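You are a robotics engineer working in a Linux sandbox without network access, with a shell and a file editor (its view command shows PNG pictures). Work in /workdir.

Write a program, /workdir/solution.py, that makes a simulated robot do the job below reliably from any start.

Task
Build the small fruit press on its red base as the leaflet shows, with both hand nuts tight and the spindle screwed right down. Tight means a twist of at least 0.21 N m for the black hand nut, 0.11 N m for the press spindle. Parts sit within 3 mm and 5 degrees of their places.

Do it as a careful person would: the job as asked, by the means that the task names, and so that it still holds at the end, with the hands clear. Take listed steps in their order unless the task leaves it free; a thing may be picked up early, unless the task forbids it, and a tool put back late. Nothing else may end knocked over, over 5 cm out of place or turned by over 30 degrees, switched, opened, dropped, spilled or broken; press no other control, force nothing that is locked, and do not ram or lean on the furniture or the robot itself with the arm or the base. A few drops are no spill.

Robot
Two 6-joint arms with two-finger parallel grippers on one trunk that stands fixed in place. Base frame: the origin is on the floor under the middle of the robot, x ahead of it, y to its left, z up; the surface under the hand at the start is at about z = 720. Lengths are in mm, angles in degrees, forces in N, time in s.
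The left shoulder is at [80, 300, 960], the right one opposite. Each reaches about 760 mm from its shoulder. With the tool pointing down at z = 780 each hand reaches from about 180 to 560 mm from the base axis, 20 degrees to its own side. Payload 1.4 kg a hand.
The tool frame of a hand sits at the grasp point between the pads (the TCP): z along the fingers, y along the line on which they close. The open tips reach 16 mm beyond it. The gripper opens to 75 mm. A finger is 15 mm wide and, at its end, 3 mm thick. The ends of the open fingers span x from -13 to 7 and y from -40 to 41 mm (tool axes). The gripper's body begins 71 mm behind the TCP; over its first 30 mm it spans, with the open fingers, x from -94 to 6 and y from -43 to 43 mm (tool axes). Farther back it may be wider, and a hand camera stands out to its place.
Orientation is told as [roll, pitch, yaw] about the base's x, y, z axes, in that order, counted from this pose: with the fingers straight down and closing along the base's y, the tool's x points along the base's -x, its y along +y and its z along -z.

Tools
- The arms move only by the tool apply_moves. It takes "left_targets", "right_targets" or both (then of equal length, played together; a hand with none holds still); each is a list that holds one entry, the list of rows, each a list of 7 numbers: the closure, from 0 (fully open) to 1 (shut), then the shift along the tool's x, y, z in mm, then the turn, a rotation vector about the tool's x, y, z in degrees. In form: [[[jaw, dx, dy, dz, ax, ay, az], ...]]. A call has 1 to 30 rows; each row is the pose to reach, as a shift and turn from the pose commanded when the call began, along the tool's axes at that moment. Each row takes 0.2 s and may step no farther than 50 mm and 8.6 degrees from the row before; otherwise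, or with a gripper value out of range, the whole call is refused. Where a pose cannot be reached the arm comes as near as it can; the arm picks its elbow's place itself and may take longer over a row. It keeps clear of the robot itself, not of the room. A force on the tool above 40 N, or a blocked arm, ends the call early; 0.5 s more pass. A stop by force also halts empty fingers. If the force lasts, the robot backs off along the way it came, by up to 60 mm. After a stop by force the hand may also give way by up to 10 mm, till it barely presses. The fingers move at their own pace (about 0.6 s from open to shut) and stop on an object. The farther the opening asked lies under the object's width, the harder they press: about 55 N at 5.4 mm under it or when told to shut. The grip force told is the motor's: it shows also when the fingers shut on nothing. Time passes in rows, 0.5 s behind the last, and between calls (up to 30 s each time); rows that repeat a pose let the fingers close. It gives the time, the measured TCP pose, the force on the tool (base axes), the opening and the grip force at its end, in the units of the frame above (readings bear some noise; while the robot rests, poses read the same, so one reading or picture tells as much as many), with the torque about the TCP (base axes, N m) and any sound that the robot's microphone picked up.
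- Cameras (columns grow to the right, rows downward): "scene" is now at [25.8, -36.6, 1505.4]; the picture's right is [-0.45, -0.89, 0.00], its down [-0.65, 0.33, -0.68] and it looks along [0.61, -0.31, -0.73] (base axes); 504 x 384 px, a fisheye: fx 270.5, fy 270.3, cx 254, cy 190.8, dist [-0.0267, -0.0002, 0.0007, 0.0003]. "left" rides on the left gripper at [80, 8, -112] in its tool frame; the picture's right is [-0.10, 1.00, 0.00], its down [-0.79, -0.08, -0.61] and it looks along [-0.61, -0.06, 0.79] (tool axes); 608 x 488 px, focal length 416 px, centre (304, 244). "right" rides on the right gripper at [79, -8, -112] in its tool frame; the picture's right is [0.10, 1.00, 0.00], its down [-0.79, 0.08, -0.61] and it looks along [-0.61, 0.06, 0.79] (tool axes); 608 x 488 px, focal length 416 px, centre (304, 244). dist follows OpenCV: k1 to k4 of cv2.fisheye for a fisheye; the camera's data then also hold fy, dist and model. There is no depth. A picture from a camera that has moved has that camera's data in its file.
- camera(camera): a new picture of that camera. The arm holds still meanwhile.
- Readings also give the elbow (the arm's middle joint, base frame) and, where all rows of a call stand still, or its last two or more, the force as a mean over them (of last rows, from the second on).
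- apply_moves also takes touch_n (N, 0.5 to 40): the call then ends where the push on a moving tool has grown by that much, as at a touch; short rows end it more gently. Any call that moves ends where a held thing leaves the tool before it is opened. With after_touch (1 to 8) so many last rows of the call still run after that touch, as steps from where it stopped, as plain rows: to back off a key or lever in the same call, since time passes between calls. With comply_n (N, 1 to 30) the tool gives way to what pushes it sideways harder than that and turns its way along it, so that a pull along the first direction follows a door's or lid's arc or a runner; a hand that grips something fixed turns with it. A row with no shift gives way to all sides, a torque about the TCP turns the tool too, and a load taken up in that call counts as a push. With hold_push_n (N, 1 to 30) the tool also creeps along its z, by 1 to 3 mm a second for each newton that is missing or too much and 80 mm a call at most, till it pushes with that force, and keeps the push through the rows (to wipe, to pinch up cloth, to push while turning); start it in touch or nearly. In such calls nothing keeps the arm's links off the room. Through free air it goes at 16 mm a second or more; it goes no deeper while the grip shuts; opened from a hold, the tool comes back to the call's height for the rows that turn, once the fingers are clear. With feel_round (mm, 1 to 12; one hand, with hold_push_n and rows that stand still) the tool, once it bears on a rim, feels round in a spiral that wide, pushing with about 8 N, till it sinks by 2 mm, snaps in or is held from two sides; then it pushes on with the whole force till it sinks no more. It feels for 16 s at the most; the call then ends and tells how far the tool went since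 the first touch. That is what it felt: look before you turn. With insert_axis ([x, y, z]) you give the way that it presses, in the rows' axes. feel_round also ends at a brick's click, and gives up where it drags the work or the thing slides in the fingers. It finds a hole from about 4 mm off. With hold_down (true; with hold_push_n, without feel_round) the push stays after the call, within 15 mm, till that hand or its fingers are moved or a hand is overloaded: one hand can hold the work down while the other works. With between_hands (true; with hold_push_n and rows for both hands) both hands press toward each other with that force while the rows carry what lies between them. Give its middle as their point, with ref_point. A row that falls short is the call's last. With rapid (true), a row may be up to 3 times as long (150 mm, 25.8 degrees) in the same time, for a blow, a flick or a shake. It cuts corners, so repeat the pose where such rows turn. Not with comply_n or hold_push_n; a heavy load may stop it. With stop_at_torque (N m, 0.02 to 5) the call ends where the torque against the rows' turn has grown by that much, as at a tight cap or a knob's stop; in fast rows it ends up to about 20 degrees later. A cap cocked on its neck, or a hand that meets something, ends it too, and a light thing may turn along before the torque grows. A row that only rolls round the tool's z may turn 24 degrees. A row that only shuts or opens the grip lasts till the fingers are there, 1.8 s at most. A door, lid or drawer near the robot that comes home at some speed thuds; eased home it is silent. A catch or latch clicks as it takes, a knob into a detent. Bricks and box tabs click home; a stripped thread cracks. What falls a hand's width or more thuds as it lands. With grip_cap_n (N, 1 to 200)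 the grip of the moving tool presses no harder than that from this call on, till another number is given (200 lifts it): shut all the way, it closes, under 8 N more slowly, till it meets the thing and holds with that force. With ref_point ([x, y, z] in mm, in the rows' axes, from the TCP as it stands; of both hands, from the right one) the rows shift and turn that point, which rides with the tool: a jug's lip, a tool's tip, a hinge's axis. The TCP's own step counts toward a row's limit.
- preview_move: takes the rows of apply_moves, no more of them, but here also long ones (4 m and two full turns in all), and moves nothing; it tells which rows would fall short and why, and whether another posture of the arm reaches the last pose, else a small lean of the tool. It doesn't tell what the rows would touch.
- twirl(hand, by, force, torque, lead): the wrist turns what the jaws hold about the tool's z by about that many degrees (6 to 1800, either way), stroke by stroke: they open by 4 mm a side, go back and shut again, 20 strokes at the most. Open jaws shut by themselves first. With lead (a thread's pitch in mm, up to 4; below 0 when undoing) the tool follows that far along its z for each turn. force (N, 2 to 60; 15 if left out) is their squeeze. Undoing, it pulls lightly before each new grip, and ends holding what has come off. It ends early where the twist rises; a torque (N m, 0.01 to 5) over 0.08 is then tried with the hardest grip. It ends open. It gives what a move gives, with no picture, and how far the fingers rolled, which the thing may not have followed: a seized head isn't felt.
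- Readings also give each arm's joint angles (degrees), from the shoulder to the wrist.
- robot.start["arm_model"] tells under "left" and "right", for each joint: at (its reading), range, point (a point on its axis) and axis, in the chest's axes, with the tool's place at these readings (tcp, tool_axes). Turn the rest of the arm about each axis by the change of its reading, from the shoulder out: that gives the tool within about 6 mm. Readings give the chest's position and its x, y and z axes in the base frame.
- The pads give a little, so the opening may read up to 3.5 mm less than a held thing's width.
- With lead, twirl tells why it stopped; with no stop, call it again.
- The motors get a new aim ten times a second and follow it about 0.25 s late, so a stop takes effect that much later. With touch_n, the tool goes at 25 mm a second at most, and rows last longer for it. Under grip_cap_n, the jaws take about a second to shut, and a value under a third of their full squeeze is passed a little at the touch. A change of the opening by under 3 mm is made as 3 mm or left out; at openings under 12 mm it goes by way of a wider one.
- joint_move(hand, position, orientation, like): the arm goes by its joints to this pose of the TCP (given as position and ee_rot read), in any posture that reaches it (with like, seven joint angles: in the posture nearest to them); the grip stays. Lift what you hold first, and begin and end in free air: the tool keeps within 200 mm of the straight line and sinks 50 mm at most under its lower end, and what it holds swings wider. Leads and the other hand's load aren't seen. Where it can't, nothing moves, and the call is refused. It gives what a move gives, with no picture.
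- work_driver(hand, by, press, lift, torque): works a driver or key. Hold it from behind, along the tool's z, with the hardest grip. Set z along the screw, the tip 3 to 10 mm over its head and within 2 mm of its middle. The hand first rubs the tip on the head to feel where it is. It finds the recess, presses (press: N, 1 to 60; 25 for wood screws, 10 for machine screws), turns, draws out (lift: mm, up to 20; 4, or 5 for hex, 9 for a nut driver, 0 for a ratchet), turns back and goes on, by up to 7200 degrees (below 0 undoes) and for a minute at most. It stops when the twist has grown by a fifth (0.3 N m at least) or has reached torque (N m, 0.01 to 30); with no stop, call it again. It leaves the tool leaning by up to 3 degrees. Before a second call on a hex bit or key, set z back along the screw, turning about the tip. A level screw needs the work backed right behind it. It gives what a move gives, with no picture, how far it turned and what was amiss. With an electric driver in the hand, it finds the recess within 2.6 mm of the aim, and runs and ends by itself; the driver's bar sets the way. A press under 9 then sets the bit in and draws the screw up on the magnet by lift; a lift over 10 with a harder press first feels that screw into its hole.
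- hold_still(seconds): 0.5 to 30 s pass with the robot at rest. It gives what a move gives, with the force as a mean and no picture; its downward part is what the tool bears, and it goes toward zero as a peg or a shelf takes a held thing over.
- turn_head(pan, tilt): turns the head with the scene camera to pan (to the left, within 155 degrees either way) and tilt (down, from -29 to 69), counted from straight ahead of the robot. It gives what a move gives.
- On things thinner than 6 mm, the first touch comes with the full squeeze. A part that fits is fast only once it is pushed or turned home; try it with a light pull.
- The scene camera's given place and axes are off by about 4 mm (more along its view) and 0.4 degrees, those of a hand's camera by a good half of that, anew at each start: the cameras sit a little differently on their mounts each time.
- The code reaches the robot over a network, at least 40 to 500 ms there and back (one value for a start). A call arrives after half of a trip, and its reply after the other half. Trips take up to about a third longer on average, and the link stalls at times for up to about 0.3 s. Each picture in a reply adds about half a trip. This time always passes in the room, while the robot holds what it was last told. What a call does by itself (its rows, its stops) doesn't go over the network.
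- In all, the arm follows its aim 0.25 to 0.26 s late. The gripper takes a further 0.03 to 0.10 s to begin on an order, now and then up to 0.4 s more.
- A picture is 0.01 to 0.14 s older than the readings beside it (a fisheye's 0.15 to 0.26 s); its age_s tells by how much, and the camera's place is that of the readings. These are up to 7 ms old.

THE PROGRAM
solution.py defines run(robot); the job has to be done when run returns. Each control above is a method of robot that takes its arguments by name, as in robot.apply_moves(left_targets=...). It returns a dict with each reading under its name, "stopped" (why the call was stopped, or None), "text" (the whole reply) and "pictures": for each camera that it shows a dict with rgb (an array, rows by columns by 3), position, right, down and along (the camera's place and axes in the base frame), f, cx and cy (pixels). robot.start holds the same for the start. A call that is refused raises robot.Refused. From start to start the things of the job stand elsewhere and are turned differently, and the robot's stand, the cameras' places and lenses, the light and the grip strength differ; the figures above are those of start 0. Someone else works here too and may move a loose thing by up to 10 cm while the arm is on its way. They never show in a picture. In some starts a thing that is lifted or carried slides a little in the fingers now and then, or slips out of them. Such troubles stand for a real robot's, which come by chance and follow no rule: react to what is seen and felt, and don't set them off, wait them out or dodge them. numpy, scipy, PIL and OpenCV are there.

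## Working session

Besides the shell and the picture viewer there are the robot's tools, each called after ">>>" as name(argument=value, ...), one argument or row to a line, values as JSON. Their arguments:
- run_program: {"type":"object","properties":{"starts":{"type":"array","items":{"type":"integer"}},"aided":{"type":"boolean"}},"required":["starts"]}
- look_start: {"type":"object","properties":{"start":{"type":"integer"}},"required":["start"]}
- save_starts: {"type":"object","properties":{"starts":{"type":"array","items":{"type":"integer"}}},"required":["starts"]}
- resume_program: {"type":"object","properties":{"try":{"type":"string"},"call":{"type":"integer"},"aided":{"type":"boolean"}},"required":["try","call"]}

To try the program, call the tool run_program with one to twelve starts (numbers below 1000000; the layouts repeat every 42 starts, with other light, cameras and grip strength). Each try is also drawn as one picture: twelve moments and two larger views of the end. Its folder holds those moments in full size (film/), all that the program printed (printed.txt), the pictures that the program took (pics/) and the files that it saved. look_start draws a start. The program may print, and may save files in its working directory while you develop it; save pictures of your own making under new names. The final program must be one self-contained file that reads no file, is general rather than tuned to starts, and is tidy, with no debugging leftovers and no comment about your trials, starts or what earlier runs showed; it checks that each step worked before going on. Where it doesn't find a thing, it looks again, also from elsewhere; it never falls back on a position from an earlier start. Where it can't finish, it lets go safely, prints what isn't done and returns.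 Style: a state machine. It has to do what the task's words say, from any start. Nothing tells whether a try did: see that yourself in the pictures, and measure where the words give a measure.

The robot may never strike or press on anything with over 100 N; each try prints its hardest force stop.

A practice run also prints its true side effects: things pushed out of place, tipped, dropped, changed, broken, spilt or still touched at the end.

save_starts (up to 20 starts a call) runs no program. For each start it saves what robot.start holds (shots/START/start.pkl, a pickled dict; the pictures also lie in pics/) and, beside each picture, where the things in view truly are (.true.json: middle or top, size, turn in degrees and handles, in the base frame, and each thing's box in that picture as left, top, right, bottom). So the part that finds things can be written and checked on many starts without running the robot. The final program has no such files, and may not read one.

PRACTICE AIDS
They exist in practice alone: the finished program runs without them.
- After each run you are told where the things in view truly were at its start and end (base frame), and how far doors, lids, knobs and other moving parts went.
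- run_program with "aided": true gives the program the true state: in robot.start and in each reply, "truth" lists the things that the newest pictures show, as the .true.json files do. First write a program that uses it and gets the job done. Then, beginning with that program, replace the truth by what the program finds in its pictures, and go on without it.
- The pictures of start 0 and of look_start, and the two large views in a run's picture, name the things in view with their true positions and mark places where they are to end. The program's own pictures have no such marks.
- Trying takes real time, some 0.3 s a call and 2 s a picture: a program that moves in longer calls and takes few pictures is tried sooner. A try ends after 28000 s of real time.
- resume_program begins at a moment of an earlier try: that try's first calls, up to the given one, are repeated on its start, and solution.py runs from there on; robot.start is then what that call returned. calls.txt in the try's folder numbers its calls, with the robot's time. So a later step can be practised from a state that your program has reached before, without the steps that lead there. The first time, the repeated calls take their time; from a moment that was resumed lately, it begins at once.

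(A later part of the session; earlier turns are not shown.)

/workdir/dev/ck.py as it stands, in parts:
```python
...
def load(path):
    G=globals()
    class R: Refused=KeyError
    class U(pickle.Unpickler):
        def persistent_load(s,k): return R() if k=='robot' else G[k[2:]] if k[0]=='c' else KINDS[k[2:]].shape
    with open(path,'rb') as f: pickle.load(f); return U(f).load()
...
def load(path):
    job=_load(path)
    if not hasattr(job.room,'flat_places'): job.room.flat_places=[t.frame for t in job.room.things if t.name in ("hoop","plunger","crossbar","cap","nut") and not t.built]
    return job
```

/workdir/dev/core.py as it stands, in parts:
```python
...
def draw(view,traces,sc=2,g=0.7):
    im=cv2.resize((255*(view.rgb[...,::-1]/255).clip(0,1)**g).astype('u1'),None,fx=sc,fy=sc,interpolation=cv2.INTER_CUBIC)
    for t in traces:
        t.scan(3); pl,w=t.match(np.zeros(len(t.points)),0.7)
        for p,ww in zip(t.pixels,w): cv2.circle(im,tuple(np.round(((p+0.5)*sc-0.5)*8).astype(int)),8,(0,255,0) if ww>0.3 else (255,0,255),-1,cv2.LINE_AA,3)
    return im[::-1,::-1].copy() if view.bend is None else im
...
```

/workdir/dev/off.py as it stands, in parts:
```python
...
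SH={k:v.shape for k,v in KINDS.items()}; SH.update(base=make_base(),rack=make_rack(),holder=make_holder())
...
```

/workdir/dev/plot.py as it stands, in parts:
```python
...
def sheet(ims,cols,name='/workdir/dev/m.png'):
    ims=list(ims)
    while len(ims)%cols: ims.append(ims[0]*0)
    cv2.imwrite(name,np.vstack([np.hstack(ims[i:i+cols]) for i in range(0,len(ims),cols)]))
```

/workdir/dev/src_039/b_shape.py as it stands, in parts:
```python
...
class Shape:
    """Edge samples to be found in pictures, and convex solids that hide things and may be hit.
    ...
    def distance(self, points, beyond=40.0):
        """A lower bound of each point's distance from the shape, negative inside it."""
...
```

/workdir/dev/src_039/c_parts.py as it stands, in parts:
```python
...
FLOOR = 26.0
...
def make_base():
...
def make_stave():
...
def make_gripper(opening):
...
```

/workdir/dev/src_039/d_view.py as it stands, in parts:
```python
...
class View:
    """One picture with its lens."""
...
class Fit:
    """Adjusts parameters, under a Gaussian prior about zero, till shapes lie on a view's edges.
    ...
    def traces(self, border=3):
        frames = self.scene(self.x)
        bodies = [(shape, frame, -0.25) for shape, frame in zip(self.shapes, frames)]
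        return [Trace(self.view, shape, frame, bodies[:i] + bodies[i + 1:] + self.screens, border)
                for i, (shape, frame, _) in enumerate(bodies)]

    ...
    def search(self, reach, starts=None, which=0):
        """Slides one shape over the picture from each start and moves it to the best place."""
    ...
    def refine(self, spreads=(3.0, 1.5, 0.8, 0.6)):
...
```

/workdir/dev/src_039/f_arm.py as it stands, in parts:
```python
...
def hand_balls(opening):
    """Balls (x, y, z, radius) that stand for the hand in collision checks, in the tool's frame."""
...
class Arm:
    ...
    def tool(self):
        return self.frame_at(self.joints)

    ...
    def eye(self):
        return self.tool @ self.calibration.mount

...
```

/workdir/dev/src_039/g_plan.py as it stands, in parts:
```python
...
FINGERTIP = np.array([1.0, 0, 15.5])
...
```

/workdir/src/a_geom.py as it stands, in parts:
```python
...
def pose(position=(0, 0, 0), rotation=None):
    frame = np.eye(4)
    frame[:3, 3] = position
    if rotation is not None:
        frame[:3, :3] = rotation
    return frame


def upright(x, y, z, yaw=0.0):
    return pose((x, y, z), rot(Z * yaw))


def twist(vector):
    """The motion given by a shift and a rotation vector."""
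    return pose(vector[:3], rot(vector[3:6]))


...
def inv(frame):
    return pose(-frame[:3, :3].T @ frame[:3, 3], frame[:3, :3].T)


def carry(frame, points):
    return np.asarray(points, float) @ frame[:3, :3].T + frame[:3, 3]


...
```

```bash
cd /workdir; ls runs/040_start61 runs/040_start61/film; ls runs/040_start61/pics | wc -l; sed -n 400,420p runs/040_start61/calls.txt | cut -c1-260; cat dev/q15.py; cat dev/devlog.py; cat dev/core.py
```

```text
runs/040_start61:
calls.txt
film
film.png
pics
printed.txt
solution.py

runs/040_start61/film:
00_0s.png
01_53s.png
02_135s.png
03_194s.png
04_299s.png
05_478s.png
06_733s.png
07_959s.png
08_1186s.png
09_1392s.png
10_1715s.png
11_2014s.png
328
400 752.2 s apply_moves
401 753.5 s apply_moves
402 755.6 s apply_moves
403 755.9 s camera
404 759.3 s apply_moves
405 762.3 s apply_moves
406 762.5 s camera
407 764.8 s apply_moves
408 765.0 s camera
409 767.2 s apply_moves
410 768.6 s apply_moves
411 770.5 s apply_moves
412 776.6 s apply_moves
413 778.0 s apply_moves
414 778.2 s camera
415 781.6 s apply_moves
416 782.6 s apply_moves
417 786.4 s apply_moves
418 786.6 s camera
419 790.2 s apply_moves
420 792.0 s apply_moves
# cross-check variants against truth
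from q3 import *
import core
def old_spindle():
    shape = Shape()
    shape.circle((0, 0, 54), 13.8, ANY, 28); shape.circle((0, 0, 72), 13.8, ANY, 28)
    shape.outline((0, 0, 54), (0, 0, 72), 13.8, DARKER, 6); shape.outline((0, 0, 2), (0, 0, 54), 5.9, ANY, 14)
    for sign in (1, -1): shape.outline((sign * 14, 0, HANDLE), (sign * 34.5, 0, HANDLE), 5.9, DARKER, 8)
    shape.drum(0, 0, 13.8, 54, 72); shape.drum(0, 0, 5.9, 0, 54)
    shape.hull([(x, 5.9 * y, HANDLE + 5.9 * z) for y, z, _ in compass(np.arange(0, 360, 30)) for x in (-36, 36)])
    return shape
def based(L,v,extra=(),least=20):
    eye=L['tool']@L['mount']; M=[(SH[n],f) for n,f,b,l in L['things'] if n=='base' or n=='crossbar' and b]
    sc=screens_of(L,eye,lambda n,b,l:n=='base' or n=='crossbar' and b)+list(extra)
    fit=Fit(v,[m[0] for m in M],lambda x:[inv(eye@twist(x))@m[1] for m in M],[1.8,1.8,1.8,.35,.35,.35],sc).refine()
    ok=fit.found.sum()>=max(least,0.65*fit.expected.sum())
    return (eye@twist(fit.x) if ok else eye),int(fit.found.sum())
def pairs(pat,kinds):
    prev=None
    for L in looks(pat):
        if prev and prev['load'] in kinds and L['side']!=prev['side'] and not L['load'] and L['dir']==prev['dir'] and L['tool'][2,3]>900 and abs((prev['tool']@prev['as_taken'])[0,3]-475)<30:
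            if any(n==prev['load'] and np.linalg.norm((f-prev['tool']@prev['as_taken'])[:3,3])<25 for n,f,b,l in L['things']): yield prev,L
        prev=L
def err(L,H,name,P):
    base=[t[1] for t in L['things'] if t[0]=='base'][0]; c=carry(inv(base)@P,MID[name]*Z)+(475,-58.2,720)
    T=[t for t in L['truth']+H['truth'] if KIND.get(t['name'])==name]
    if not T: return np.full(3,np.nan),-1
    t=min(T,key=lambda t:np.linalg.norm(t['centre']-c))
    return t['centre']-c,t['tilt']
if __name__=='__main__':
  name=sys.argv[1]; R={}
  if len(sys.argv)>3: SH['spindle']=old_spindle()
  for H,L in pairs(sys.argv[2],[name]):
    vh,vc=viewof(H),viewof(L); h,lg=est(H,vh); eh,nh=based(H,vh); tool=eh@inv(H['mount']); P0=tool@h
    e0=L['tool']@L['mount']; hand=[(make_hand(H['opening']),inv(e0)@tool,1.5)]
    ec,nc=based(L,vc,hand); hand=[(make_hand(H['opening']),inv(ec)@tool,1.5)]
    sc=screens_of(L,ec,lambda n,b,l:n==name and not b)+hand
    spin=0.01 if name=='nut' else 0.7
    f1=Fit(vc,[SH[name]],lambda x:[inv(ec)@P0@twist(x)],[2,2,1.5,.7,.7,spin],sc).refine(); P1=P0@twist(f1.x)
    ray=unit(carry(P0,SH[name].middle)-eh[:3,3]); ray2=unit(carry(P0,SH[name].middle)-ec[:3,3]); side=unit(np.cross(ray,Z)); up=np.cross(side,ray)
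    def pl(x): return shifted(P0@twist((0,0,0,*x[3:6])),x[0]*ray+x[1]*side+x[2]*up)
    f2=max((Fit(vc,[SH[name]],lambda x:[inv(ec)@shifted(pl(x),x[6]*ray2)],[3,.3,.5,.3,1,spin,4],sc,(s,0,0,0,0,0,0)).refine() for s in(-3,0,3)),key=lambda f:3*f.found[0]-2*f.expected[0]-abs(f.x[0])); P2=pl(f2.x)
    out=[]
    for k,P in (('own',P0),('now',P1),('tri',P2)):
        e,t=err(L,H,name,P); R.setdefault(k,[]).append(e); out.append(e.round(1))
    print(L['dir'][-11:].replace('_start','_'),H['side'][0],nh,nc,*out,'sh %.2f %.2f n%d'%(f1.share[0],f2.share[0],f2.found[0]),'tilt',t,'%.1f %.1f'%(lean_of(P0),lean_of(P2)),'x',f2.x.round(1),'tipd',(P2-P0)[:3,3].round(1))
  for k,v in R.items(): print(k,np.nanmedian(v,0),1.48*np.nanmedian(np.abs(v-np.nanmedian(v,0)),0))
import pickle as _pk, time as _tm
np.set_printoptions(precision=2,suppress=True,linewidth=220)
_T0=_tm.time()
def LOG(*a):
    with open('log.txt','a') as f: print('%.0f'%(_tm.time()-_T0),*[round(float(x),2) if isinstance(x,(float,np.floating)) else x for x in a],file=f)
def DUMP(name,o): _pk.dump(o,open(name,'wb'))
_N=[0]
def SHOW(name,view,fit,sc=2):
    im=cv2.resize((255*(view.rgb[...,::-1]/255).clip(0,1)**0.7).astype('u1'),None,fx=sc,fy=sc,interpolation=cv2.INTER_CUBIC); P=[]
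    for t in fit.traces():
        t.scan(3); pl,w=t.match(np.zeros(len(t.points)),0.7); P+=list(t.pixels)
        for p,ww in zip(t.pixels,w): cv2.circle(im,tuple(np.round(((p+0.5)*sc-0.5)*8).astype(int)),10,(0,255,0) if ww>0.3 else (255,0,255),-1,cv2.LINE_AA,3)
    if view.bend is None: im=im[::-1,::-1]
    _N[0]+=1; cv2.imwrite('f%03d_%s.jpg'%(_N[0],name),im,[cv2.IMWRITE_JPEG_QUALITY,85])
    with open('log.txt','a') as f: print('      -> f%03d'%_N[0],file=f)
import io as _io, base64 as _b64
class Counting:
    def __init__(s,r,n=0): s.r=r; s.n=n; s.start=r.start; s.Refused=r.Refused; s.truth=[]; s.t=0
    def __getattr__(s,k):
        v=getattr(s.r,k)
        def f(**kw):
            s.n+=1; out=v(**kw); s.last=out; s.t=out.get('t',s.t)
            if out.get('truth'): s.truth=out['truth']
            for l in out['text'].split('\n'):
                if l.strip() and not l.startswith(('stops so far','left_','right_','chest','head','t:','left joints allow','right joints allow')) and k!='camera' and 'truth' not in l[:8]: LOG('  TEXT',s.n,l[:200])
            return out
        return f
def SAVE(name,robot,state):
    G=globals()
    class P(_pk.Pickler):
        def persistent_id(s,o):
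            if o is robot: return 'robot'
            if isinstance(o,type) and G.get(o.__name__) is o and o.__module__==Thing.__module__: return 'c:'+o.__name__
            for k,v in KINDS.items():
                if o is v.shape: return 's:'+k
    with open(name+'.pkl','wb') as f: _pk.dump(robot.n,f); P(f).dump(state)
    LOG('CHECKPOINT',name,'call',robot.n,'t',robot.t)
def LOAD(path,robot):
    G=globals()
    class U(_pk.Unpickler):
        def persistent_load(s,k): return robot if k=='robot' else G[k[2:]] if k[0]=='c' else KINDS[k[2:]].shape
    with open(path,'rb') as f: robot.n=_pk.load(f); return U(f).load()
def TRUE(robot,word):
    LOG('  TRUTH',[(t['name'][-6:],t['centre'],t['foot_top_z'],t['yaw'],t['tilt']) for t in robot.truth if word in t['name']])
import sys,glob,pickle; sys.path.insert(0,'/workdir/dev')
for _f in sorted(glob.glob('/workdir/src/*.py')): exec(compile(open(_f).read(),_f,'exec'))
exec(open('/workdir/dev/parts_p.py').read())
np.set_printoptions(precision=2,suppress=True,linewidth=200)
def LOG(*a): pass
def mkview(rgb):
    return View(dict(rgb=rgb,f=415.7,cx=304,cy=244,position=(0,0,0),right=X,down=Y,along=Z))
def draw(view,traces,sc=2,g=0.7):
    im=cv2.resize((255*(view.rgb[...,::-1]/255).clip(0,1)**g).astype('u1'),None,fx=sc,fy=sc,interpolation=cv2.INTER_CUBIC)
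    for t in traces:
        t.scan(3); pl,w=t.match(np.zeros(len(t.points)),0.7)
        for p,ww in zip(t.pixels,w): cv2.circle(im,tuple(np.round(((p+0.5)*sc-0.5)*8).astype(int)),8,(0,255,0) if ww>0.3 else (255,0,255),-1,cv2.LINE_AA,3)
    return im[::-1,::-1].copy() if view.bend is None else im
def crop(view,traces,sc=3,size=150,g=0.7):
    im=draw(view,traces,sc,g); p=np.vstack([t.pixels for t in traces]); c=(p.min(0)+p.max(0))/2 if len(p) else np.array([300,240])
    if view.bend is None: c=np.array([view.width,view.height])-c
    return cv2.getRectSubPix(im,(int(size*sc),int(size*sc)),tuple(map(float,c*sc)))
def sheet(ims,cols,name='/workdir/dev/m.png'):
    ims=list(ims)
    while len(ims)%cols: ims.append(ims[0]*0)
    cv2.imwrite(name,np.vstack([np.hstack(ims[i:i+cols]) for i in range(0,len(ims),cols)]))
```

```bash
cd /workdir && ls runs/040_start61/pics | grep png | tr '\n' ' '; grep -n camera runs/040_start61/calls.txt | awk -F: '{print NR":"$2}' | awk '{printf "%s(%s) ", $1,$2}' | cut -c1-4000; cat dev/fs.py
```

```text
000_left.png 000_right.png 000_scene.png 003_scene.png 006_left.png 008_left.png 011_left.png 013_left.png 017_right.png 020_right.png 022_right.png 025_right.png 033_right.png 036_right.png 039_right.png 041_right.png 045_left.png 048_left.png 050_left.png 053_left.png 055_left.png 058_left.png 062_left.png 064_left.png 066_left.png 069_left.png 071_left.png 075_right.png 078_right.png 080_right.png 083_right.png 085_right.png 088_right.png 091_right.png 095_right.png 097_right.png 1000_right.png 1039_right.png 105_right.png 108_right.png 125_right.png 129_right.png 131_right.png 136_right.png 143_right.png 153_right.png 168_right.png 172_right.png 174_right.png 182_right.png 186_right.png 200_right.png 205_right.png 207_right.png 212_right.png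 216_right.png 229_right.png 235_left.png 237_left.png 244_left.png 247_left.png 262_left.png 267_right.png 269_right.png 275_right.png 278_right.png 293_right.png 296_right.png 298_right.png 303_right.png 306_right.png 320_right.png 323_right.png 325_right.png 333_right.png 336_right.png 349_right.png 353_left.png 355_left.png 362_left.png 366_left.png 380_left.png 383_left.png 385_left.png 391_left.png 394_left.png 408_left.png 414_right.png 416_right.png 421_right.png 426_right.png 437_right.png 440_right.png 448_right.png 451_right.png 453_right.png 460_right.png 464_right.png 474_right.png 477_right.png 486_right.png 491_left.png 493_left.png 501_left.png 504_left.png 513_left.png 518_right.png 526_right.png 529_right.png 531_right.png 537_right.png 539_left.png 552_right.png 557_left.png 559_left.png 567_left.png 571_left.png 573_right.png 586_left.png 588_right.png 603_left.png 607_left.png 611_left.png 622_left.png 625_left.png 631_left.png 635_left.png 637_right.png 652_left.png 673_left.png 695_left.png 717_left.png 739_left.png 762_left.png 765_left.png 767_left.png 773_left.png 777_left.png 790_right.png 792_right.png 808_right.png 810_right.png 812_right.png 814_right.png 817_left.png 819_left.png 821_left.png 823_left.png 825_left.png 830_right.png 832_right.png 839_right.png 842_right.png 844_left.png 861_right.png 880_right.png 901_right.png 923_right.png 945_right.png 967_right.png 971_left.png 973_left.png 978_left.png 980_right.png 1:3(4.2) 2:5(9.7) 3:7(13.5) 4:9(18.2) 5:11(21.6) 6:14(30.5) 7:16(36.1) 8:18(40.9) 9:20(44.4) 10:26(57.7) 11:28(61.1) 12:30(64.5) 13:32(67.7) 14:35(76.1) 15:37(79.6) 16:39(82.6) 17:41(85.7) 18:43(88.9) 19:45(117.7) 20:48(124.7) 21:50(127.7) 22:52(130.7) 23:54(135.1) 24:56(138.2) 25:59(148.7) 26:61(151.7) 27:63(156.6) 28:65(161.4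) 29:67(165.5) 30:69(170.3) 31:72(178.1) 32:75(187.7) 33:77(190.1) 34:83(209.1) 35:86(213.4) 36:101(233.7) 37:104(242.1) 38:106(244.5) 39:111(254.7) 40:117(262.1) 41:126(273.7) 42:140(295.0) 43:143(303.1) 44:145(305.7) 45:152(320.4) 46:156(328.0) 47:169(346.8) 48:173(359.9) 49:175(362.3) 50:180(373.7) 51:183(379.7) 52:196(398.5) 53:201(413.0) 54:203(415.4) 55:209(429.0) 56:212(433.1) 57:226(452.8) 58:231(465.9) 59:233(468.3) 60:238(478.1) 61:241(483.9) 62:255(503.7) 63:258(509.0) 64:260(511.4) 65:265(522.4) 66:268(528.4) 67:281(546.7) 68:284(552.6) 69:286(555.0) 70:293(569.3) 71:296(574.5) 72:308(591.5) 73:312(602.4) 74:314(604.8) 75:321(618.1) 76:324(624.2) 77:338(643.8) 78:341(649.5) 79:343(652.0) 80:348(662.2) 81:351(668.2) 82:365(687.7) 83:370(701.8) 84:372(704.3) 85:377(716.1) 86:382(725.7) 87:392(740.7) 88:395(745.3) 89:403(755.9) 90:406(762.5) 91:408(765.0) 92:414(778.2) 93:418(786.6) 94:428(802.1) 95:431(809.0) 96:439(819.3) 97:444(834.6) 98:446(837.0) 99:454(852.0) 100:457(856.1) 101:465(867.8) 102:470(880.8) 103:478(890.8) 104:481(896.4) 105:483(898.8) 106:488(909.6) 107:490(915.3) 108:503(935.6) 109:508(950.4) 110:510(952.9) 111:517(965.4) 112:521(971.4) 113:523(979.0) 114:536(1001.4) 115:538(1008.5) 116:552(1031.2) 117:556(1038.4) 118:560(1046.7) 119:571(1065.5) 120:573(1068.0) 121:579(1079.6) 122:583(1085.6) 123:585(1092.9) 124:600(1119.7) 125:620(1172.3) 126:641(1229.3) 127:662(1289.2) 128:683(1349.0) 129:705(1393.9) 130:708(1403.3) 131:710(1405.8) 132:716(1419.3) 133:720(1425.8) 134:733(1452.5) 135:735(1455.0) 136:750(1482.4) 137:752(1485.7) 138:754(1489.0) 139:756(1492.1) 140:759(1500.4) 141:761(1503.7) 142:763(1506.6) 143:765(1509.6) 144:767(1512.7) 145:772(1529.7) 146:774(1532.2) 147:780(1543.9) 148:783(1549.2) 149:785(1557.2) 150:802(1587.7) 151:820(1636.2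) 152:841(1699.5) 153:862(1760.6) 154:883(1819.2) 155:905(1866.7) 156:909(1877.0) 157:911(1879.5) 158:916(1890.4) 159:918(1898.1) 160:937(1935.8) 161:975(2008.3) 
import sys,cv2,glob,numpy as np
# fs.py cols scale run_start:n,n,n ...   (n = fNNN overlay; pN = pics/N)
cols,sc=int(sys.argv[1]),float(sys.argv[2]); ims=[]
for a in sys.argv[3:]:
    r,ns=a.split(':'); run,st=r.split('_'); d=f'/workdir/runs/{run}_start{st}'
    for n in ns.split(','):
        f=glob.glob(f'{d}/pics/{int(n[1:]):03d}_*.png' if n[0]=='p' else f'{d}/f{int(n):03d}_*')[0]; im=cv2.imread(f)
        if n[0]=='p' and 'scene' not in f: im=im[::-1,::-1]
        im=cv2.resize(im,(int(1216*sc),int(976*sc)),interpolation=cv2.INTER_AREA); cv2.putText(im,st+' '+f.split('/')[-1],(4,14),0,0.5,(0,255,255),1); ims.append(im)
while len(ims)%cols: ims.append(ims[0]*0)
cv2.imwrite('/workdir/dev/m.png',np.vstack([np.hstack(ims[i:i+cols]) for i in range(0,len(ims),cols)]))
```

```bash
cd /workdir && python3 dev/fs.py 4 0.4 040_61:p426,p437,p440,p448,p464,p474,p477,p486,p504,p513,p518,p526
```

```text
(no output)
```

View /workdir/dev/m.png

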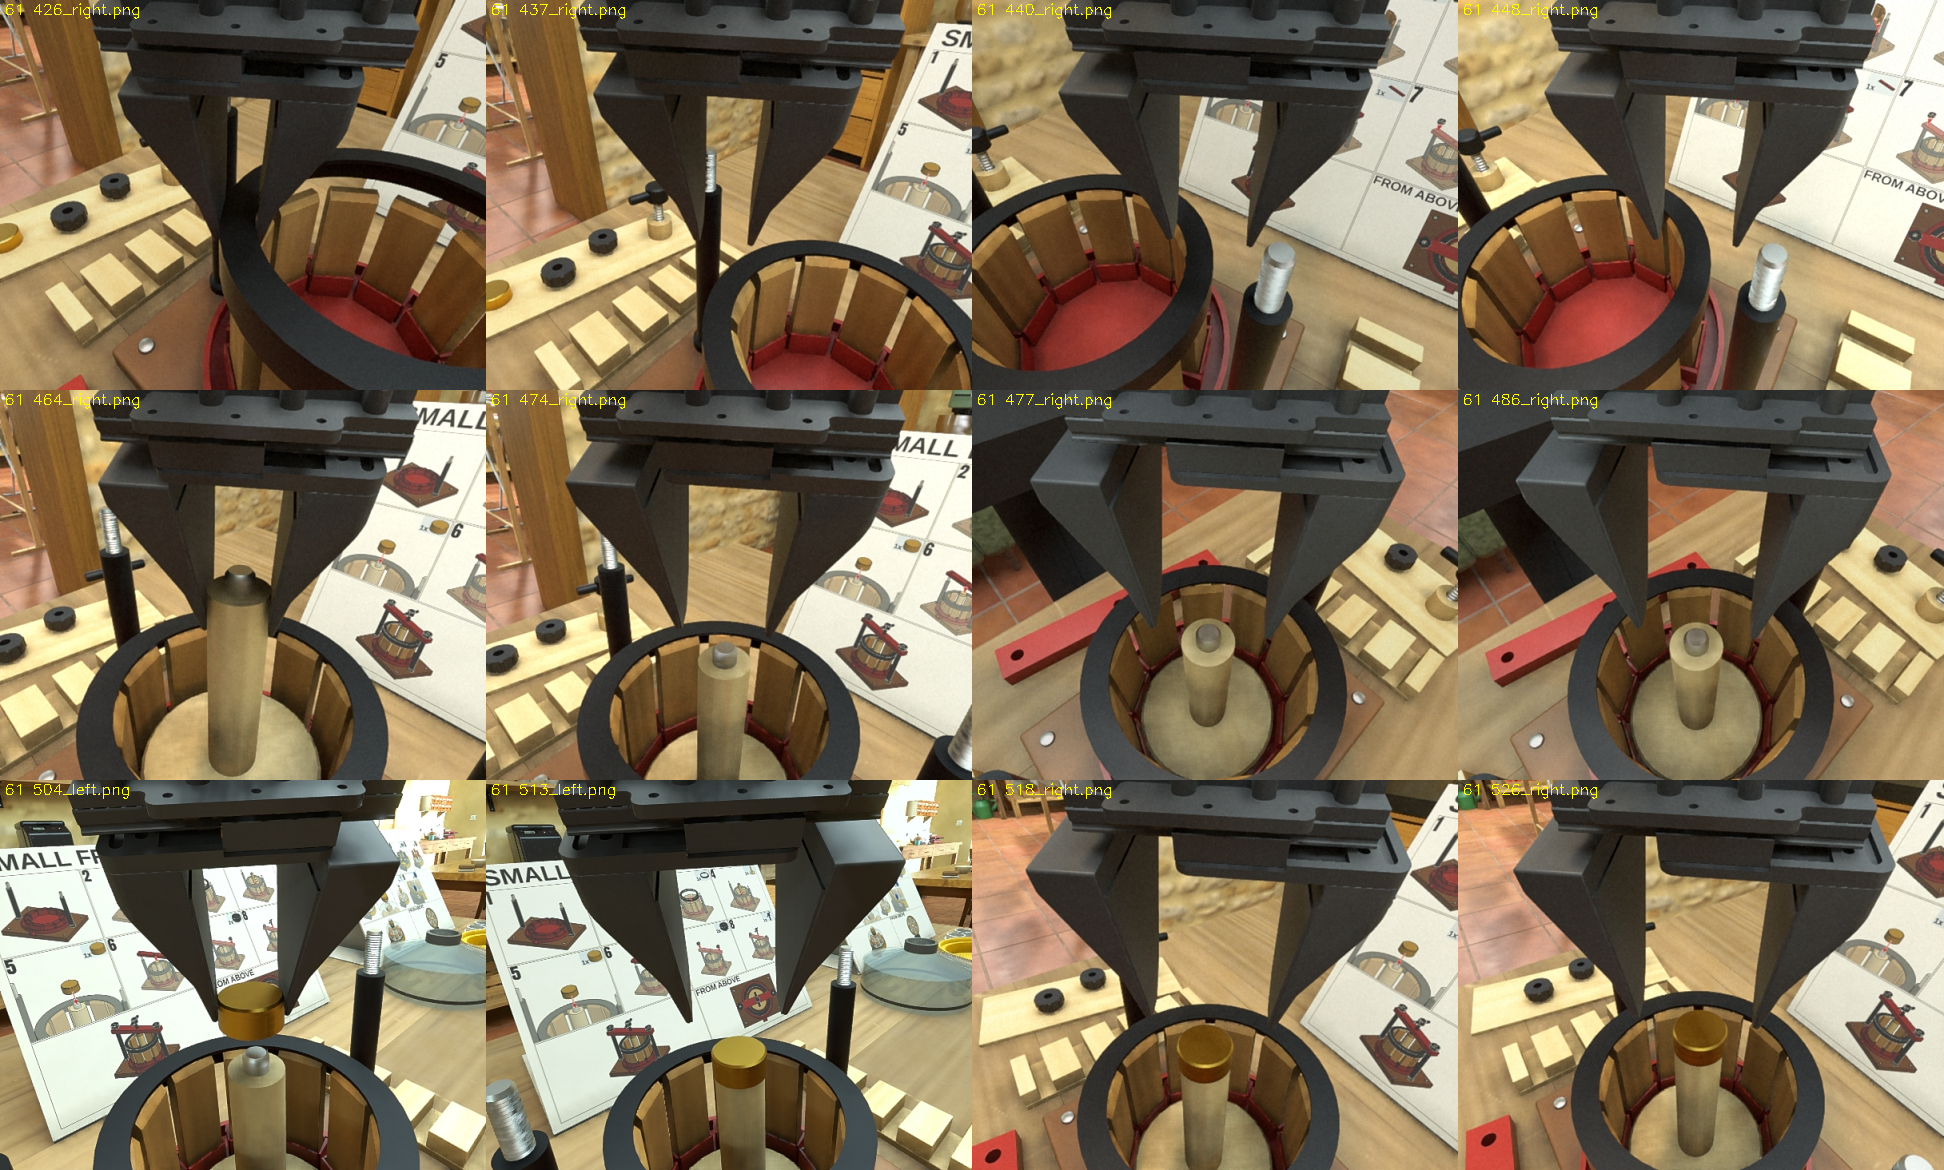

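```bash
cd /workdir/dev && cat > q20.py <<'EOF'
# hoop offset against the base in the pictures of a clean run: q20.py run_start first last
from off import *
run,st=sys.argv[1].split('_'); d=f'/workdir/runs/{run}_start{st}'; lo,hi=int(sys.argv[2]),int(sys.argv[3]); ims=[]
B=upright(475,-58.2,720); H=B@pose((FLOOR+82.7)*Z); stv=make_stave()
class S: pass
shape=Shape(); b=make_base()
P=sorted(glob.glob(d+'/pics/*.png'),key=lambda p:int(p.rsplit('/',1)[1].split('_')[0]))
for p in P:
    n=int(p.rsplit('/',1)[1].split('_')[0])
    if not lo<=n<=hi: continue
    j=json.load(open(p[:-4]+'.json')); rgb=cv2.imread(p)[...,::-1]
    v=View(dict(rgb=rgb,f=415.7,cx=304,cy=244,**{k:j[k] for k in('position','right','down','along')})); eye=v.told
    if np.linalg.norm(eye[:2,3]-(475,-58))>330: continue
    hand=[(make_gripper(40),inv(pose((80,8 if 'left' in p else -8,-112),np.array([[-.1,1,0],[-.79,-.08,-.61],[-.61,-.06,.79]] if 'left' in p else [[.1,1,0],[-.79,.08,-.61],[-.61,.06,.79]]).T)),3)]
    sc=lambda e:hand+[(stv,inv(e)@B@upright(0,0,FLOOR,a)@pose(64*X),1.5) for a in range(0,360,36)]
    f=Fit(v,[SH['hoop'],b],lambda x:[inv(eye@twist(x))@H@pose((*x[6:8],0)),inv(eye@twist(x))@B],[10,10,10,4,4,4,3,3],hand)
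    s=f.search(70,[(0,0,z,0,0,r,0,0) for r in(-4,-2,0,2,4) for z in(-12,0,12)])
    for it in range(3): f.screens=sc(eye@twist(f.x)); f.refine((6,4,3) if it<2 else (2,1.5,.8,.6))
    print(p.split('/')[-1],f.x[6:],f.found,f.share,f.x[:6],flush=True); ims.append(cv2.resize(draw(v,f.traces()),(608,488)))
if len(sys.argv)>4: sheet(ims[:9],3)
EOF
python3 q20.py 040_61 430 640
```

```text
437_right.png [-0.78  3.15] [64 89] [0.86 0.81] [-3.86  0.07 -4.88 -0.06  1.08 -0.77]
440_right.png [-0.69  3.08] [ 69 128] [0.9  0.83] [-3.3   0.96 -5.34 -0.39  1.06 -0.76]
448_right.png [0.13 1.13] [ 76 140] [0.85 0.83] [-3.03  0.73 -5.07 -0.35  1.01 -0.68]
451_right.png [0. 0.] [0 0] [0. 0.] [0. 0. 0. 0. 0. 0.]
453_right.png [0. 0.] [0 0] [0. 0.] [0. 0. 0. 0. 0. 0.]
460_right.png [-0.29  0.95] [27 42] [0.41 0.42] [-3.84  4.09  0.33  2.37  1.09 -2.65]
464_right.png [ 0.74 -1.38] [36 33] [0.47 0.32] [-4.7   7.73 -4.99  2.11  1.   -2.43]
474_right.png [0.78 0.94] [83 58] [0.93 0.44] [ 1.71  1.55 -5.78 -0.02 -0.94  0.29]
477_right.png [0.98 1.49] [ 74 101] [0.9 0.8] [-2.99 -1.11 -3.96 -0.98  0.16 -1.3 ]
486_right.png [0.93 1.6 ] [ 71 105] [0.87 0.8 ] [-4.25 -0.28 -3.08 -0.92  0.4  -1.4 ]
501_left.png [-0.77 -0.13] [65 49] [0.96 0.71] [-4.23 -1.6  -2.31 -0.67  1.12 -0.  ]
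504_left.png [0.02 2.16] [73 55] [0.92 0.69] [-0.22 -2.51 -3.86 -0.78  0.11  0.53]
513_left.png [0.53 0.76] [64 87] [0.76 0.69] [-2.37  2.18 -0.16  0.21  0.45  0.82]
518_right.png [0.88 1.62] [77 75] [0.95 0.71] [-4.57  3.07 -4.16 -0.01  1.12 -0.92]
526_right.png [0.32 1.22] [80 77] [0.93 0.71] [-2.06  1.05 -4.32 -0.32  0.8  -0.89]
529_right.png [ 0.36 -0.54] [23 92] [0.52 0.9 ] [ 0.68  0.59 -8.22 -0.58  0.34 -2.11]
531_right.png [-0.35 -0.16] [ 1 23] [0.5  0.34] [-7.81  3.09  6.6  -2.1  -3.43  0.2 ]
537_right.png [0.04 0.37] [23  5] [0.38 0.1 ] [ 1.56 -4.93 -2.68 -1.32 -0.12 -2.47]
539_left.png [0.15 2.4 ] [99 99] [0.77 0.85] [-0.67 -1.31 -4.69 -1.2   0.42  0.86]
552_right.png [-0.04 -0.22] [24 14] [0.75 0.29] [ 0.09  2.16 -4.9  -0.37  0.01 -1.2 ]
567_left.png [-1.27  0.14] [ 3 10] [0.11 0.38] [-12.05   1.38   0.13  -4.85  -1.89  -4.2 ]
571_left.png [ 0.36 -0.03] [ 8 17] [0.24 0.31] [  1.08  -1.93 -10.67  -2.1   -6.7   -6.41]
573_right.png [0. 0.] [ 0 17] [0.   0.41] [-1.92 -0.34 -0.   -0.19 -1.04  1.74]
586_left.png [-1.43  3.54] [14 19] [0.23 0.3 ] [-1.67  5.16 -2.44  0.27 -5.41 -6.46]
588_right.png [0. 0.] [ 0 18] [0.   0.43] [-0.32  1.95 -0.17  0.59 -0.19 -0.34]
603_left.png [-2.31  2.79] [15 18] [0.25 0.21] [-9.56  2.69 -4.07 -1.79 -4.32 -4.92]
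631_left.png [-0.26 -0.18] [4 9] [0.24 0.5 ] [ 1.81 10.68  1.6  -4.04  0.94 -1.32]
635_left.png [-1.07  0.99] [15 17] [0.26 0.27] [-0.38  0.58 -7.72 -1.22 -5.69 -6.65]
637_right.png [0. 0.] [ 0 18] [0.   0.41] [-0.07  1.52 -0.58  0.08 -0.14 -0.58]
```

```bash
cd /workdir && python3 dev/fs.py 5 0.32 040_61:p539,p552,p573,p603,p637,p652,p762,p777,p790,p808,p810,p812,p814,p817,p825,p842,p844,p967,p978,p1039
```

```text
(no output)
```

View /workdir/dev/m.png

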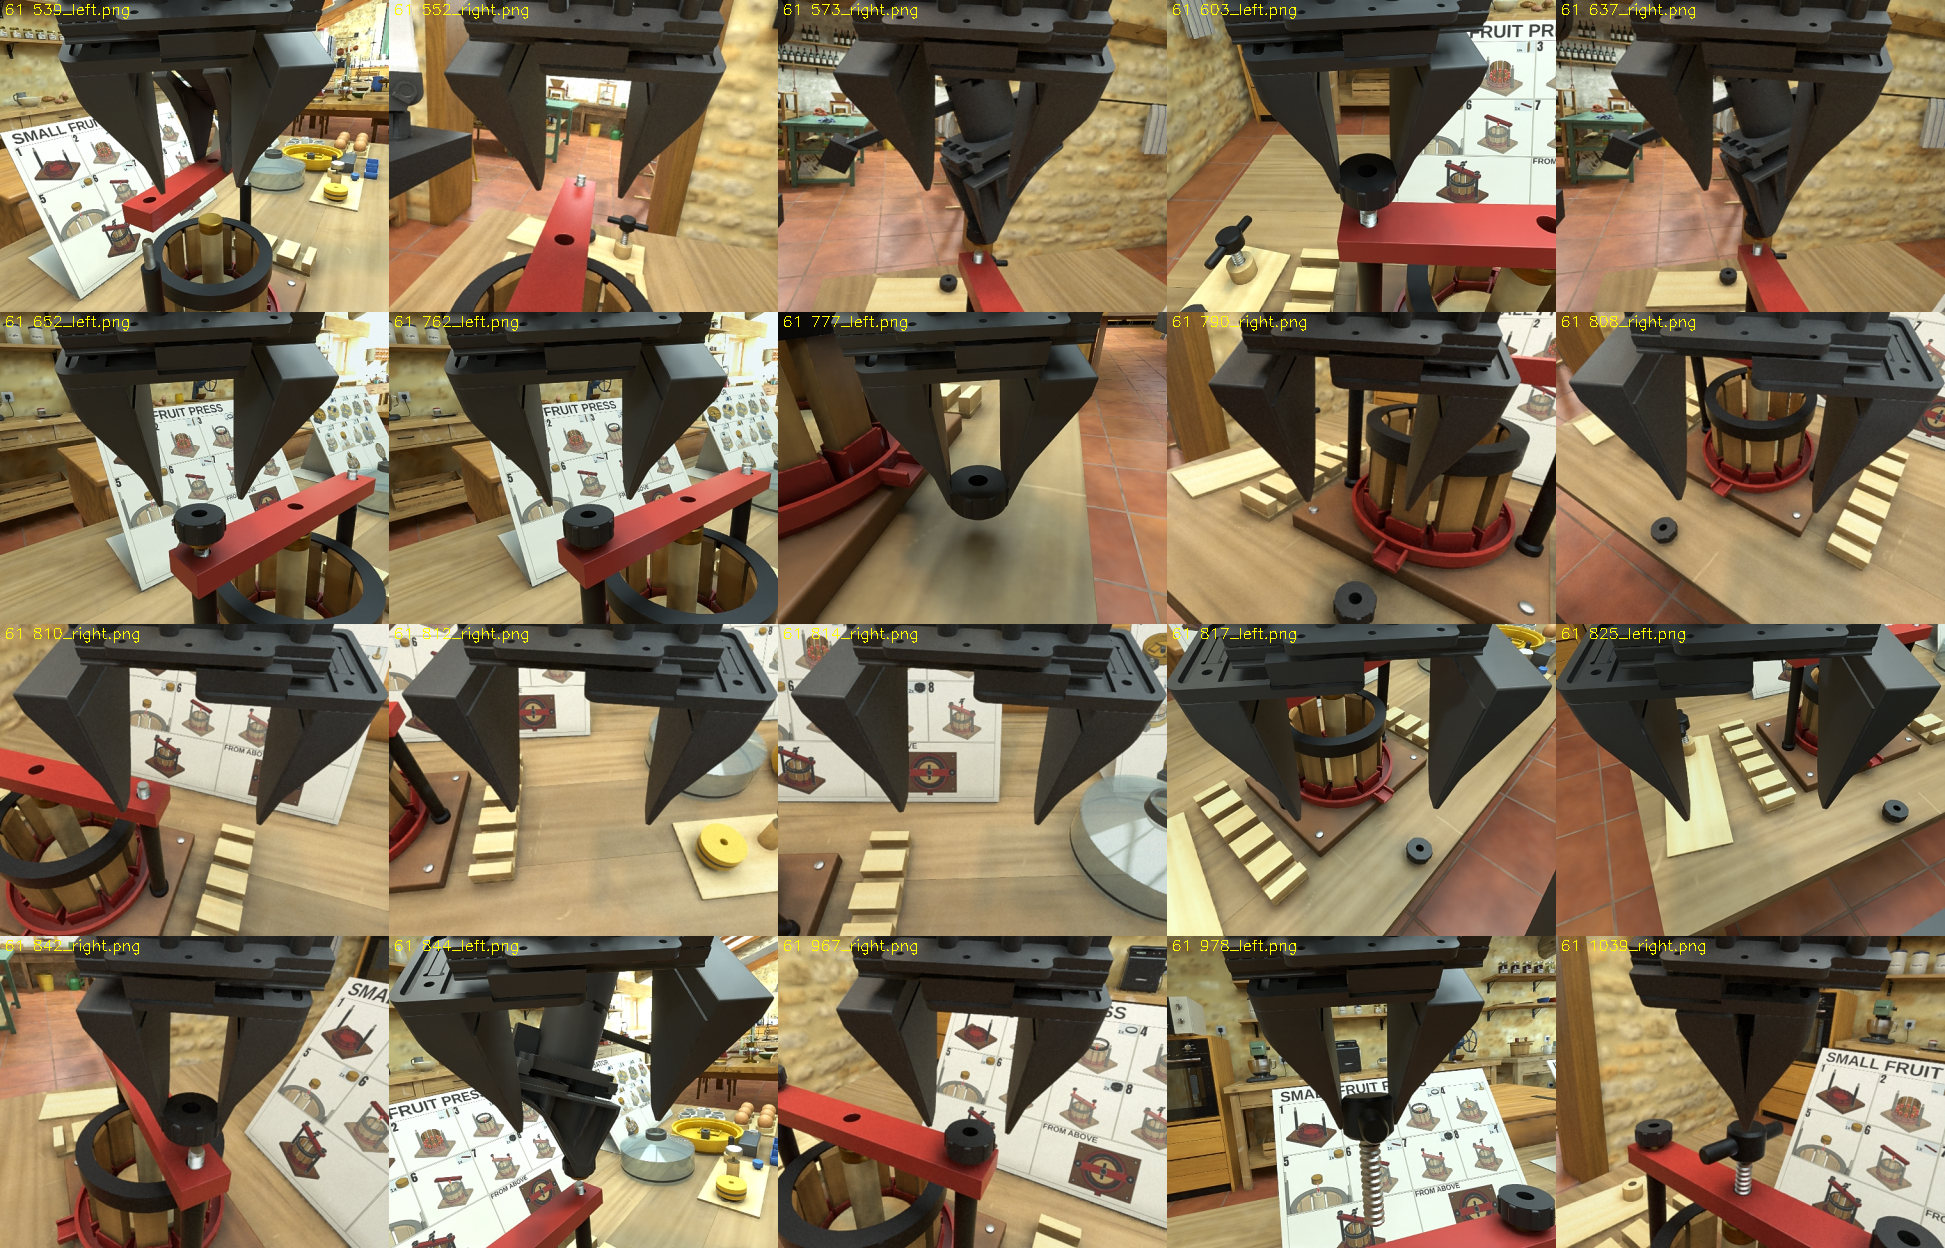

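```bash
cd /workdir/dev && python3 q20.py 040_61 760 845; sed -n 716,750p ../runs/040_start61/calls.txt | tr '\n' ';'; python3 fs.py 3 0.5 040_61:p773,p777,p790,p792,p830,p832
```

```text
762_left.png [0.34 2.42] [54 73] [0.51 0.54] [ 1.2  -2.35 -4.91 -1.22  0.    0.32]
773_left.png [-0.88  2.23] [20 97] [0.83 0.87] [-1.38 -2.82 -0.67 -0.8   0.56  0.99]
777_left.png [0. 0.] [ 0 40] [0.   0.95] [-0.86 -1.8  -3.82 -0.32  0.93  0.43]
790_right.png [-1.09  1.38] [ 63 226] [0.72 0.94] [-3.89 -0.14 -5.65 -0.24  0.8  -0.75]
792_right.png [-1.32 -1.84] [  3 130] [0.75 0.9 ] [-3.57  0.99 -5.94  0.02  0.9  -0.84]
808_right.png [ 3.41 -0.36] [23 91] [0.72 0.82] [-3.48 -1.24 -4.34 -0.75  0.97 -0.66]
810_right.png [0.17 1.37] [36 30] [0.36 0.19] [-0.84  3.55 -8.65 -7.75  5.97  2.52]
814_right.png [0. 0.] [ 0 16] [0.   0.94] [-1.8  -2.23 -4.6  -0.99  0.94 -0.46]
817_left.png [1.54 2.84] [ 23 107] [0.61 0.72] [ 0.25 -6.88 11.85 -1.88 -0.19 -0.48]
819_left.png [1.84 0.47] [29 47] [0.35 0.26] [-2.22  6.95 -5.59 -9.02 -1.85 -3.53]
821_left.png [0. 0.] [ 0 72] [0.   0.89] [ 1.05 -3.05 -0.94 -1.32 -0.44  0.04]
830_right.png [-0.79 -0.68] [ 7 25] [0.58 0.42] [-9.33  9.59 -4.99 -4.4   1.07  0.34]
832_right.png [0. 0.] [ 0 39] [0. 1.] [-4.11 -0.63 -3.31 -0.2   0.3  -1.35]
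839_right.png [ 4.69 -0.47] [75 99] [0.6  0.49] [-3.28  0.32 -5.08 -0.86  0.83 -0.9 ]
842_right.png [ 4.67 -0.53] [ 77 145] [0.64 0.64] [-3.8  -0.1  -4.93 -0.79  0.86 -1.  ]
844_left.png [-1.96  0.84] [11 15] [0.19 0.24] [10.4  -8.27 -4.57  7.86  5.    3.14]
716 1419.3 s camera;717 1421.5 s apply_moves;718 1422.5 s apply_moves;719 1425.6 s apply_moves;720 1425.8 s camera;721 1428.5 s apply_moves;722 1429.5 s apply_moves;723 1430.8 s apply_moves;724 1432.2 s apply_moves;725 1433.5 s apply_moves;726 1434.6 s apply_moves;727 1436.3 s apply_moves;728 1438.5 s apply_moves;729 1445.2 s apply_moves;730 1446.8 s apply_moves;731 1448.1 s apply_moves;732 1452.3 s apply_moves;733 1452.5 s camera;734 1454.8 s apply_moves;735 1455.0 s camera;736 1457.3 s apply_moves;737 1458.8 s apply_moves;738 1460.3 s apply_moves;739 1461.9 s apply_moves;740 1463.2 s apply_moves;741 1464.3 s apply_moves;742 1465.4 s apply_moves;743 1466.8 s apply_moves;744 1468.9 s apply_moves;745 1471.9 s apply_moves;746 1475.9 s apply_moves;747 1477.2 s apply_moves;748 1478.6 s apply_moves;749 1482.2 s apply_moves;750 1482.4 s camera;
```

View /workdir/dev/m.png

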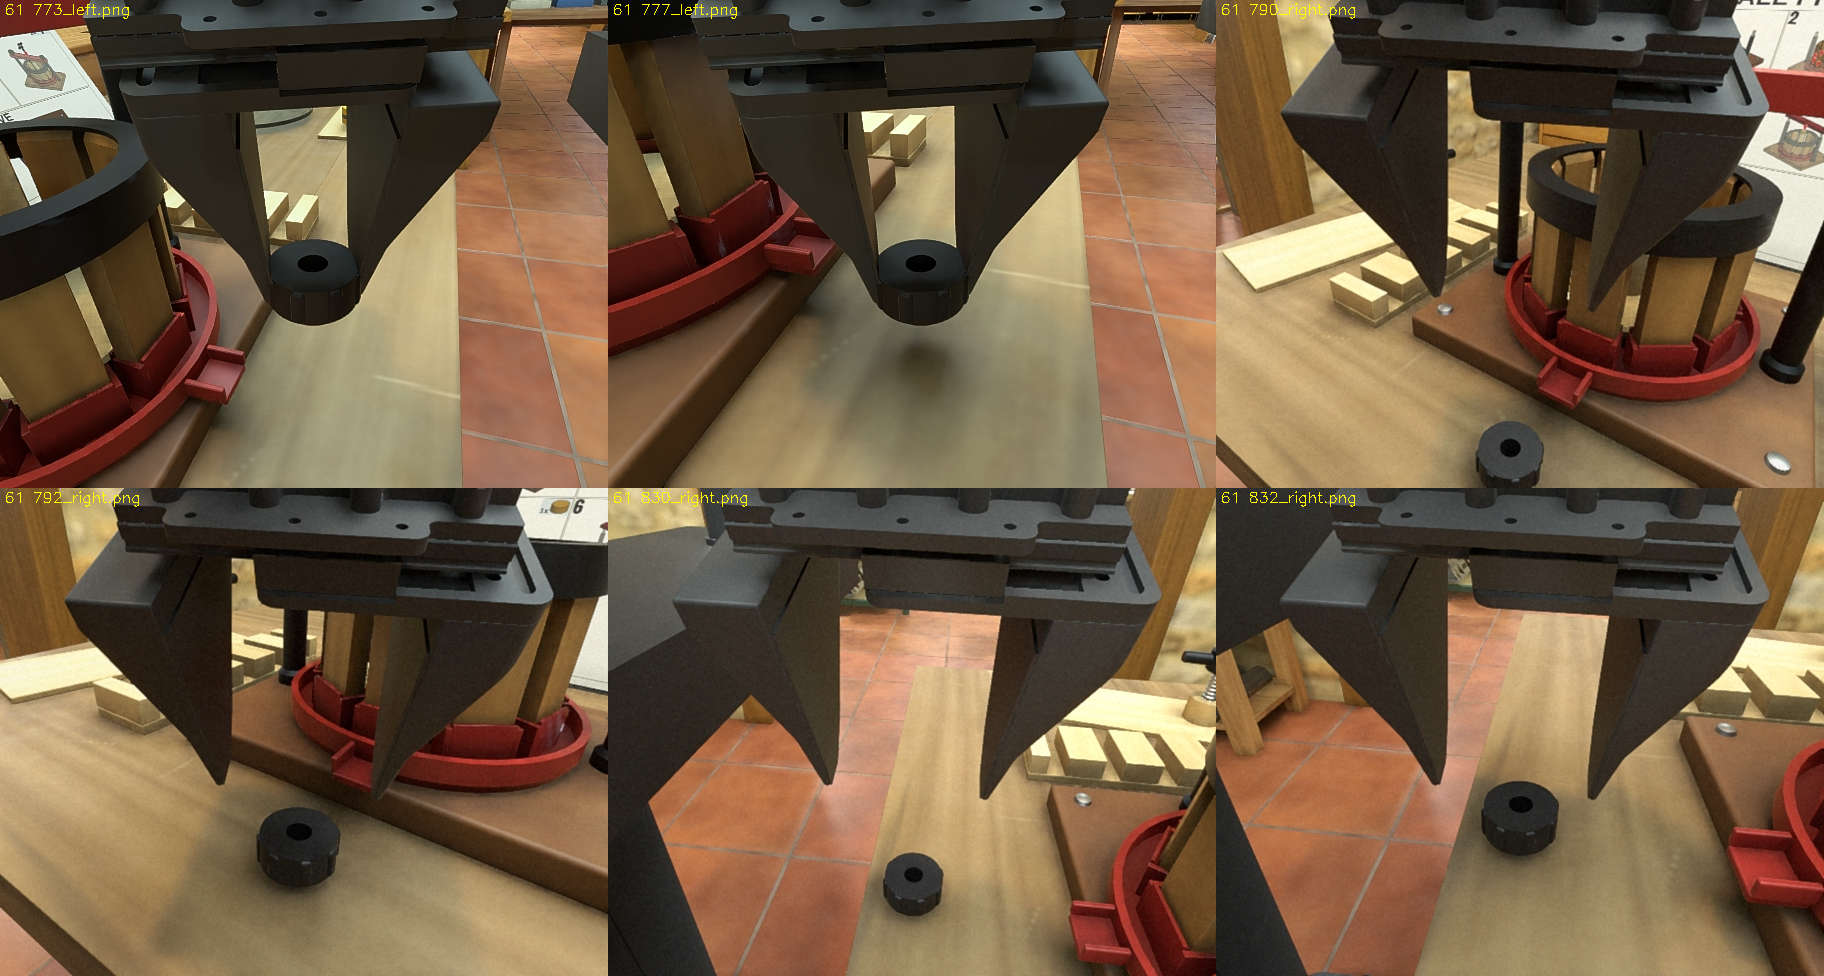

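```bash
cd /workdir/dev && cat > q21.py <<'EOF'
from off import *
d='/workdir/runs/040_start61'; B=upright(475,-58.2,720); H=B@pose((FLOOR+82.7)*Z); b=make_base()
M=pose((79,-8,-112),Rotation.from_matrix(np.array([[.1,1,0],[-.79,.08,-.61],[-.61,.06,.79]]).T).as_matrix())
for n,x0 in((790,[-3.89,-0.14,-5.65,-0.24,0.8,-0.75]),(792,[-3.57,0.99,-5.94,0.02,0.9,-0.84]),(832,[-4.11,-0.63,-3.31,-0.2,0.3,-1.35])):
    p=f'{d}/pics/{n}_right'; j=json.load(open(p+'.json')); v=View(dict(rgb=cv2.imread(p+'.png')[...,::-1],f=415.7,cx=304,cy=244,**{k:j[k] for k in('position','right','down','along')}))
    eye=v.told@twist(np.array(x0)); tool=eye@inv(M)
    f=Fit(v,[SH['nut']],lambda x:[inv(eye)@upright(324+x[0],-50+x[1],720)],[30,30]); f.search(120); f.refine(); nut=upright(324+f.x[0],-50+f.x[1],720)
    print(n,'tool',tool[:3,3],'z',tool[:3,2],'y',tool[:3,1],'nut',nut[:3,3],f.share)
    g=pose(carry(nut,(0,0,13))-tool[:3,:3]@(FINGERTIP-6*Z),tool[:3,:3])
    for op in(54,32):
        balls=hand_balls(op); D=SH['hoop'].distance(carry(inv(H)@g,balls[:,:3]),90.)-balls[:,3]; print('  op',op,'clear',D.min(),balls[D.argmin()])
    box=np.array(list(itertools.product(np.linspace(-94,6,21),np.linspace(-43,43,19),np.linspace(-101,-71,7)))); D=SH['hoop'].distance(carry(inv(H)@g,box),90.); print('  box',D.min(),box[D.argmin()])
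EOF
python3 q21.py
```

```text
790 tool [315.03 -60.59 856.43] z [ 0.39  0.19 -0.9 ] y [-0.45  0.89 -0.01] nut [330.96 -51.86 720.  ] [0.83]
  op 54 clear 3.0599144509266694 [-80. -33. -78.  16.]
  op 32 clear 3.0599144509266694 [-80. -33. -78.  16.]
  box 3.845821972875129 [-94. -43. -71.]
792 tool [321.43 -57.59 784.6 ] z [ 0.38  0.19 -0.91] y [-0.46  0.89 -0.  ] nut [330.94 -51.97 720.  ] [0.85]
  op 54 clear 3.123585108583452 [-80. -33. -78.  16.]
  op 32 clear 3.123585108583452 [-80. -33. -78.  16.]
  box 2.986614800201167 [-94. -43. -71.]
832 tool [288.82 -47.73 781.68] z [ 0.01  0.34 -0.94] y [-1.    0.   -0.01] nut [289.75 -28.4  720.  ] [0.79]
  op 54 clear 44.65097469819885 [-24.5 -33.  -78.   16. ]
  op 32 clear 44.65097469819885 [-24.5 -33.  -78.   16. ]
  box 51.31963028474544 [-19. -43. -91.]
```

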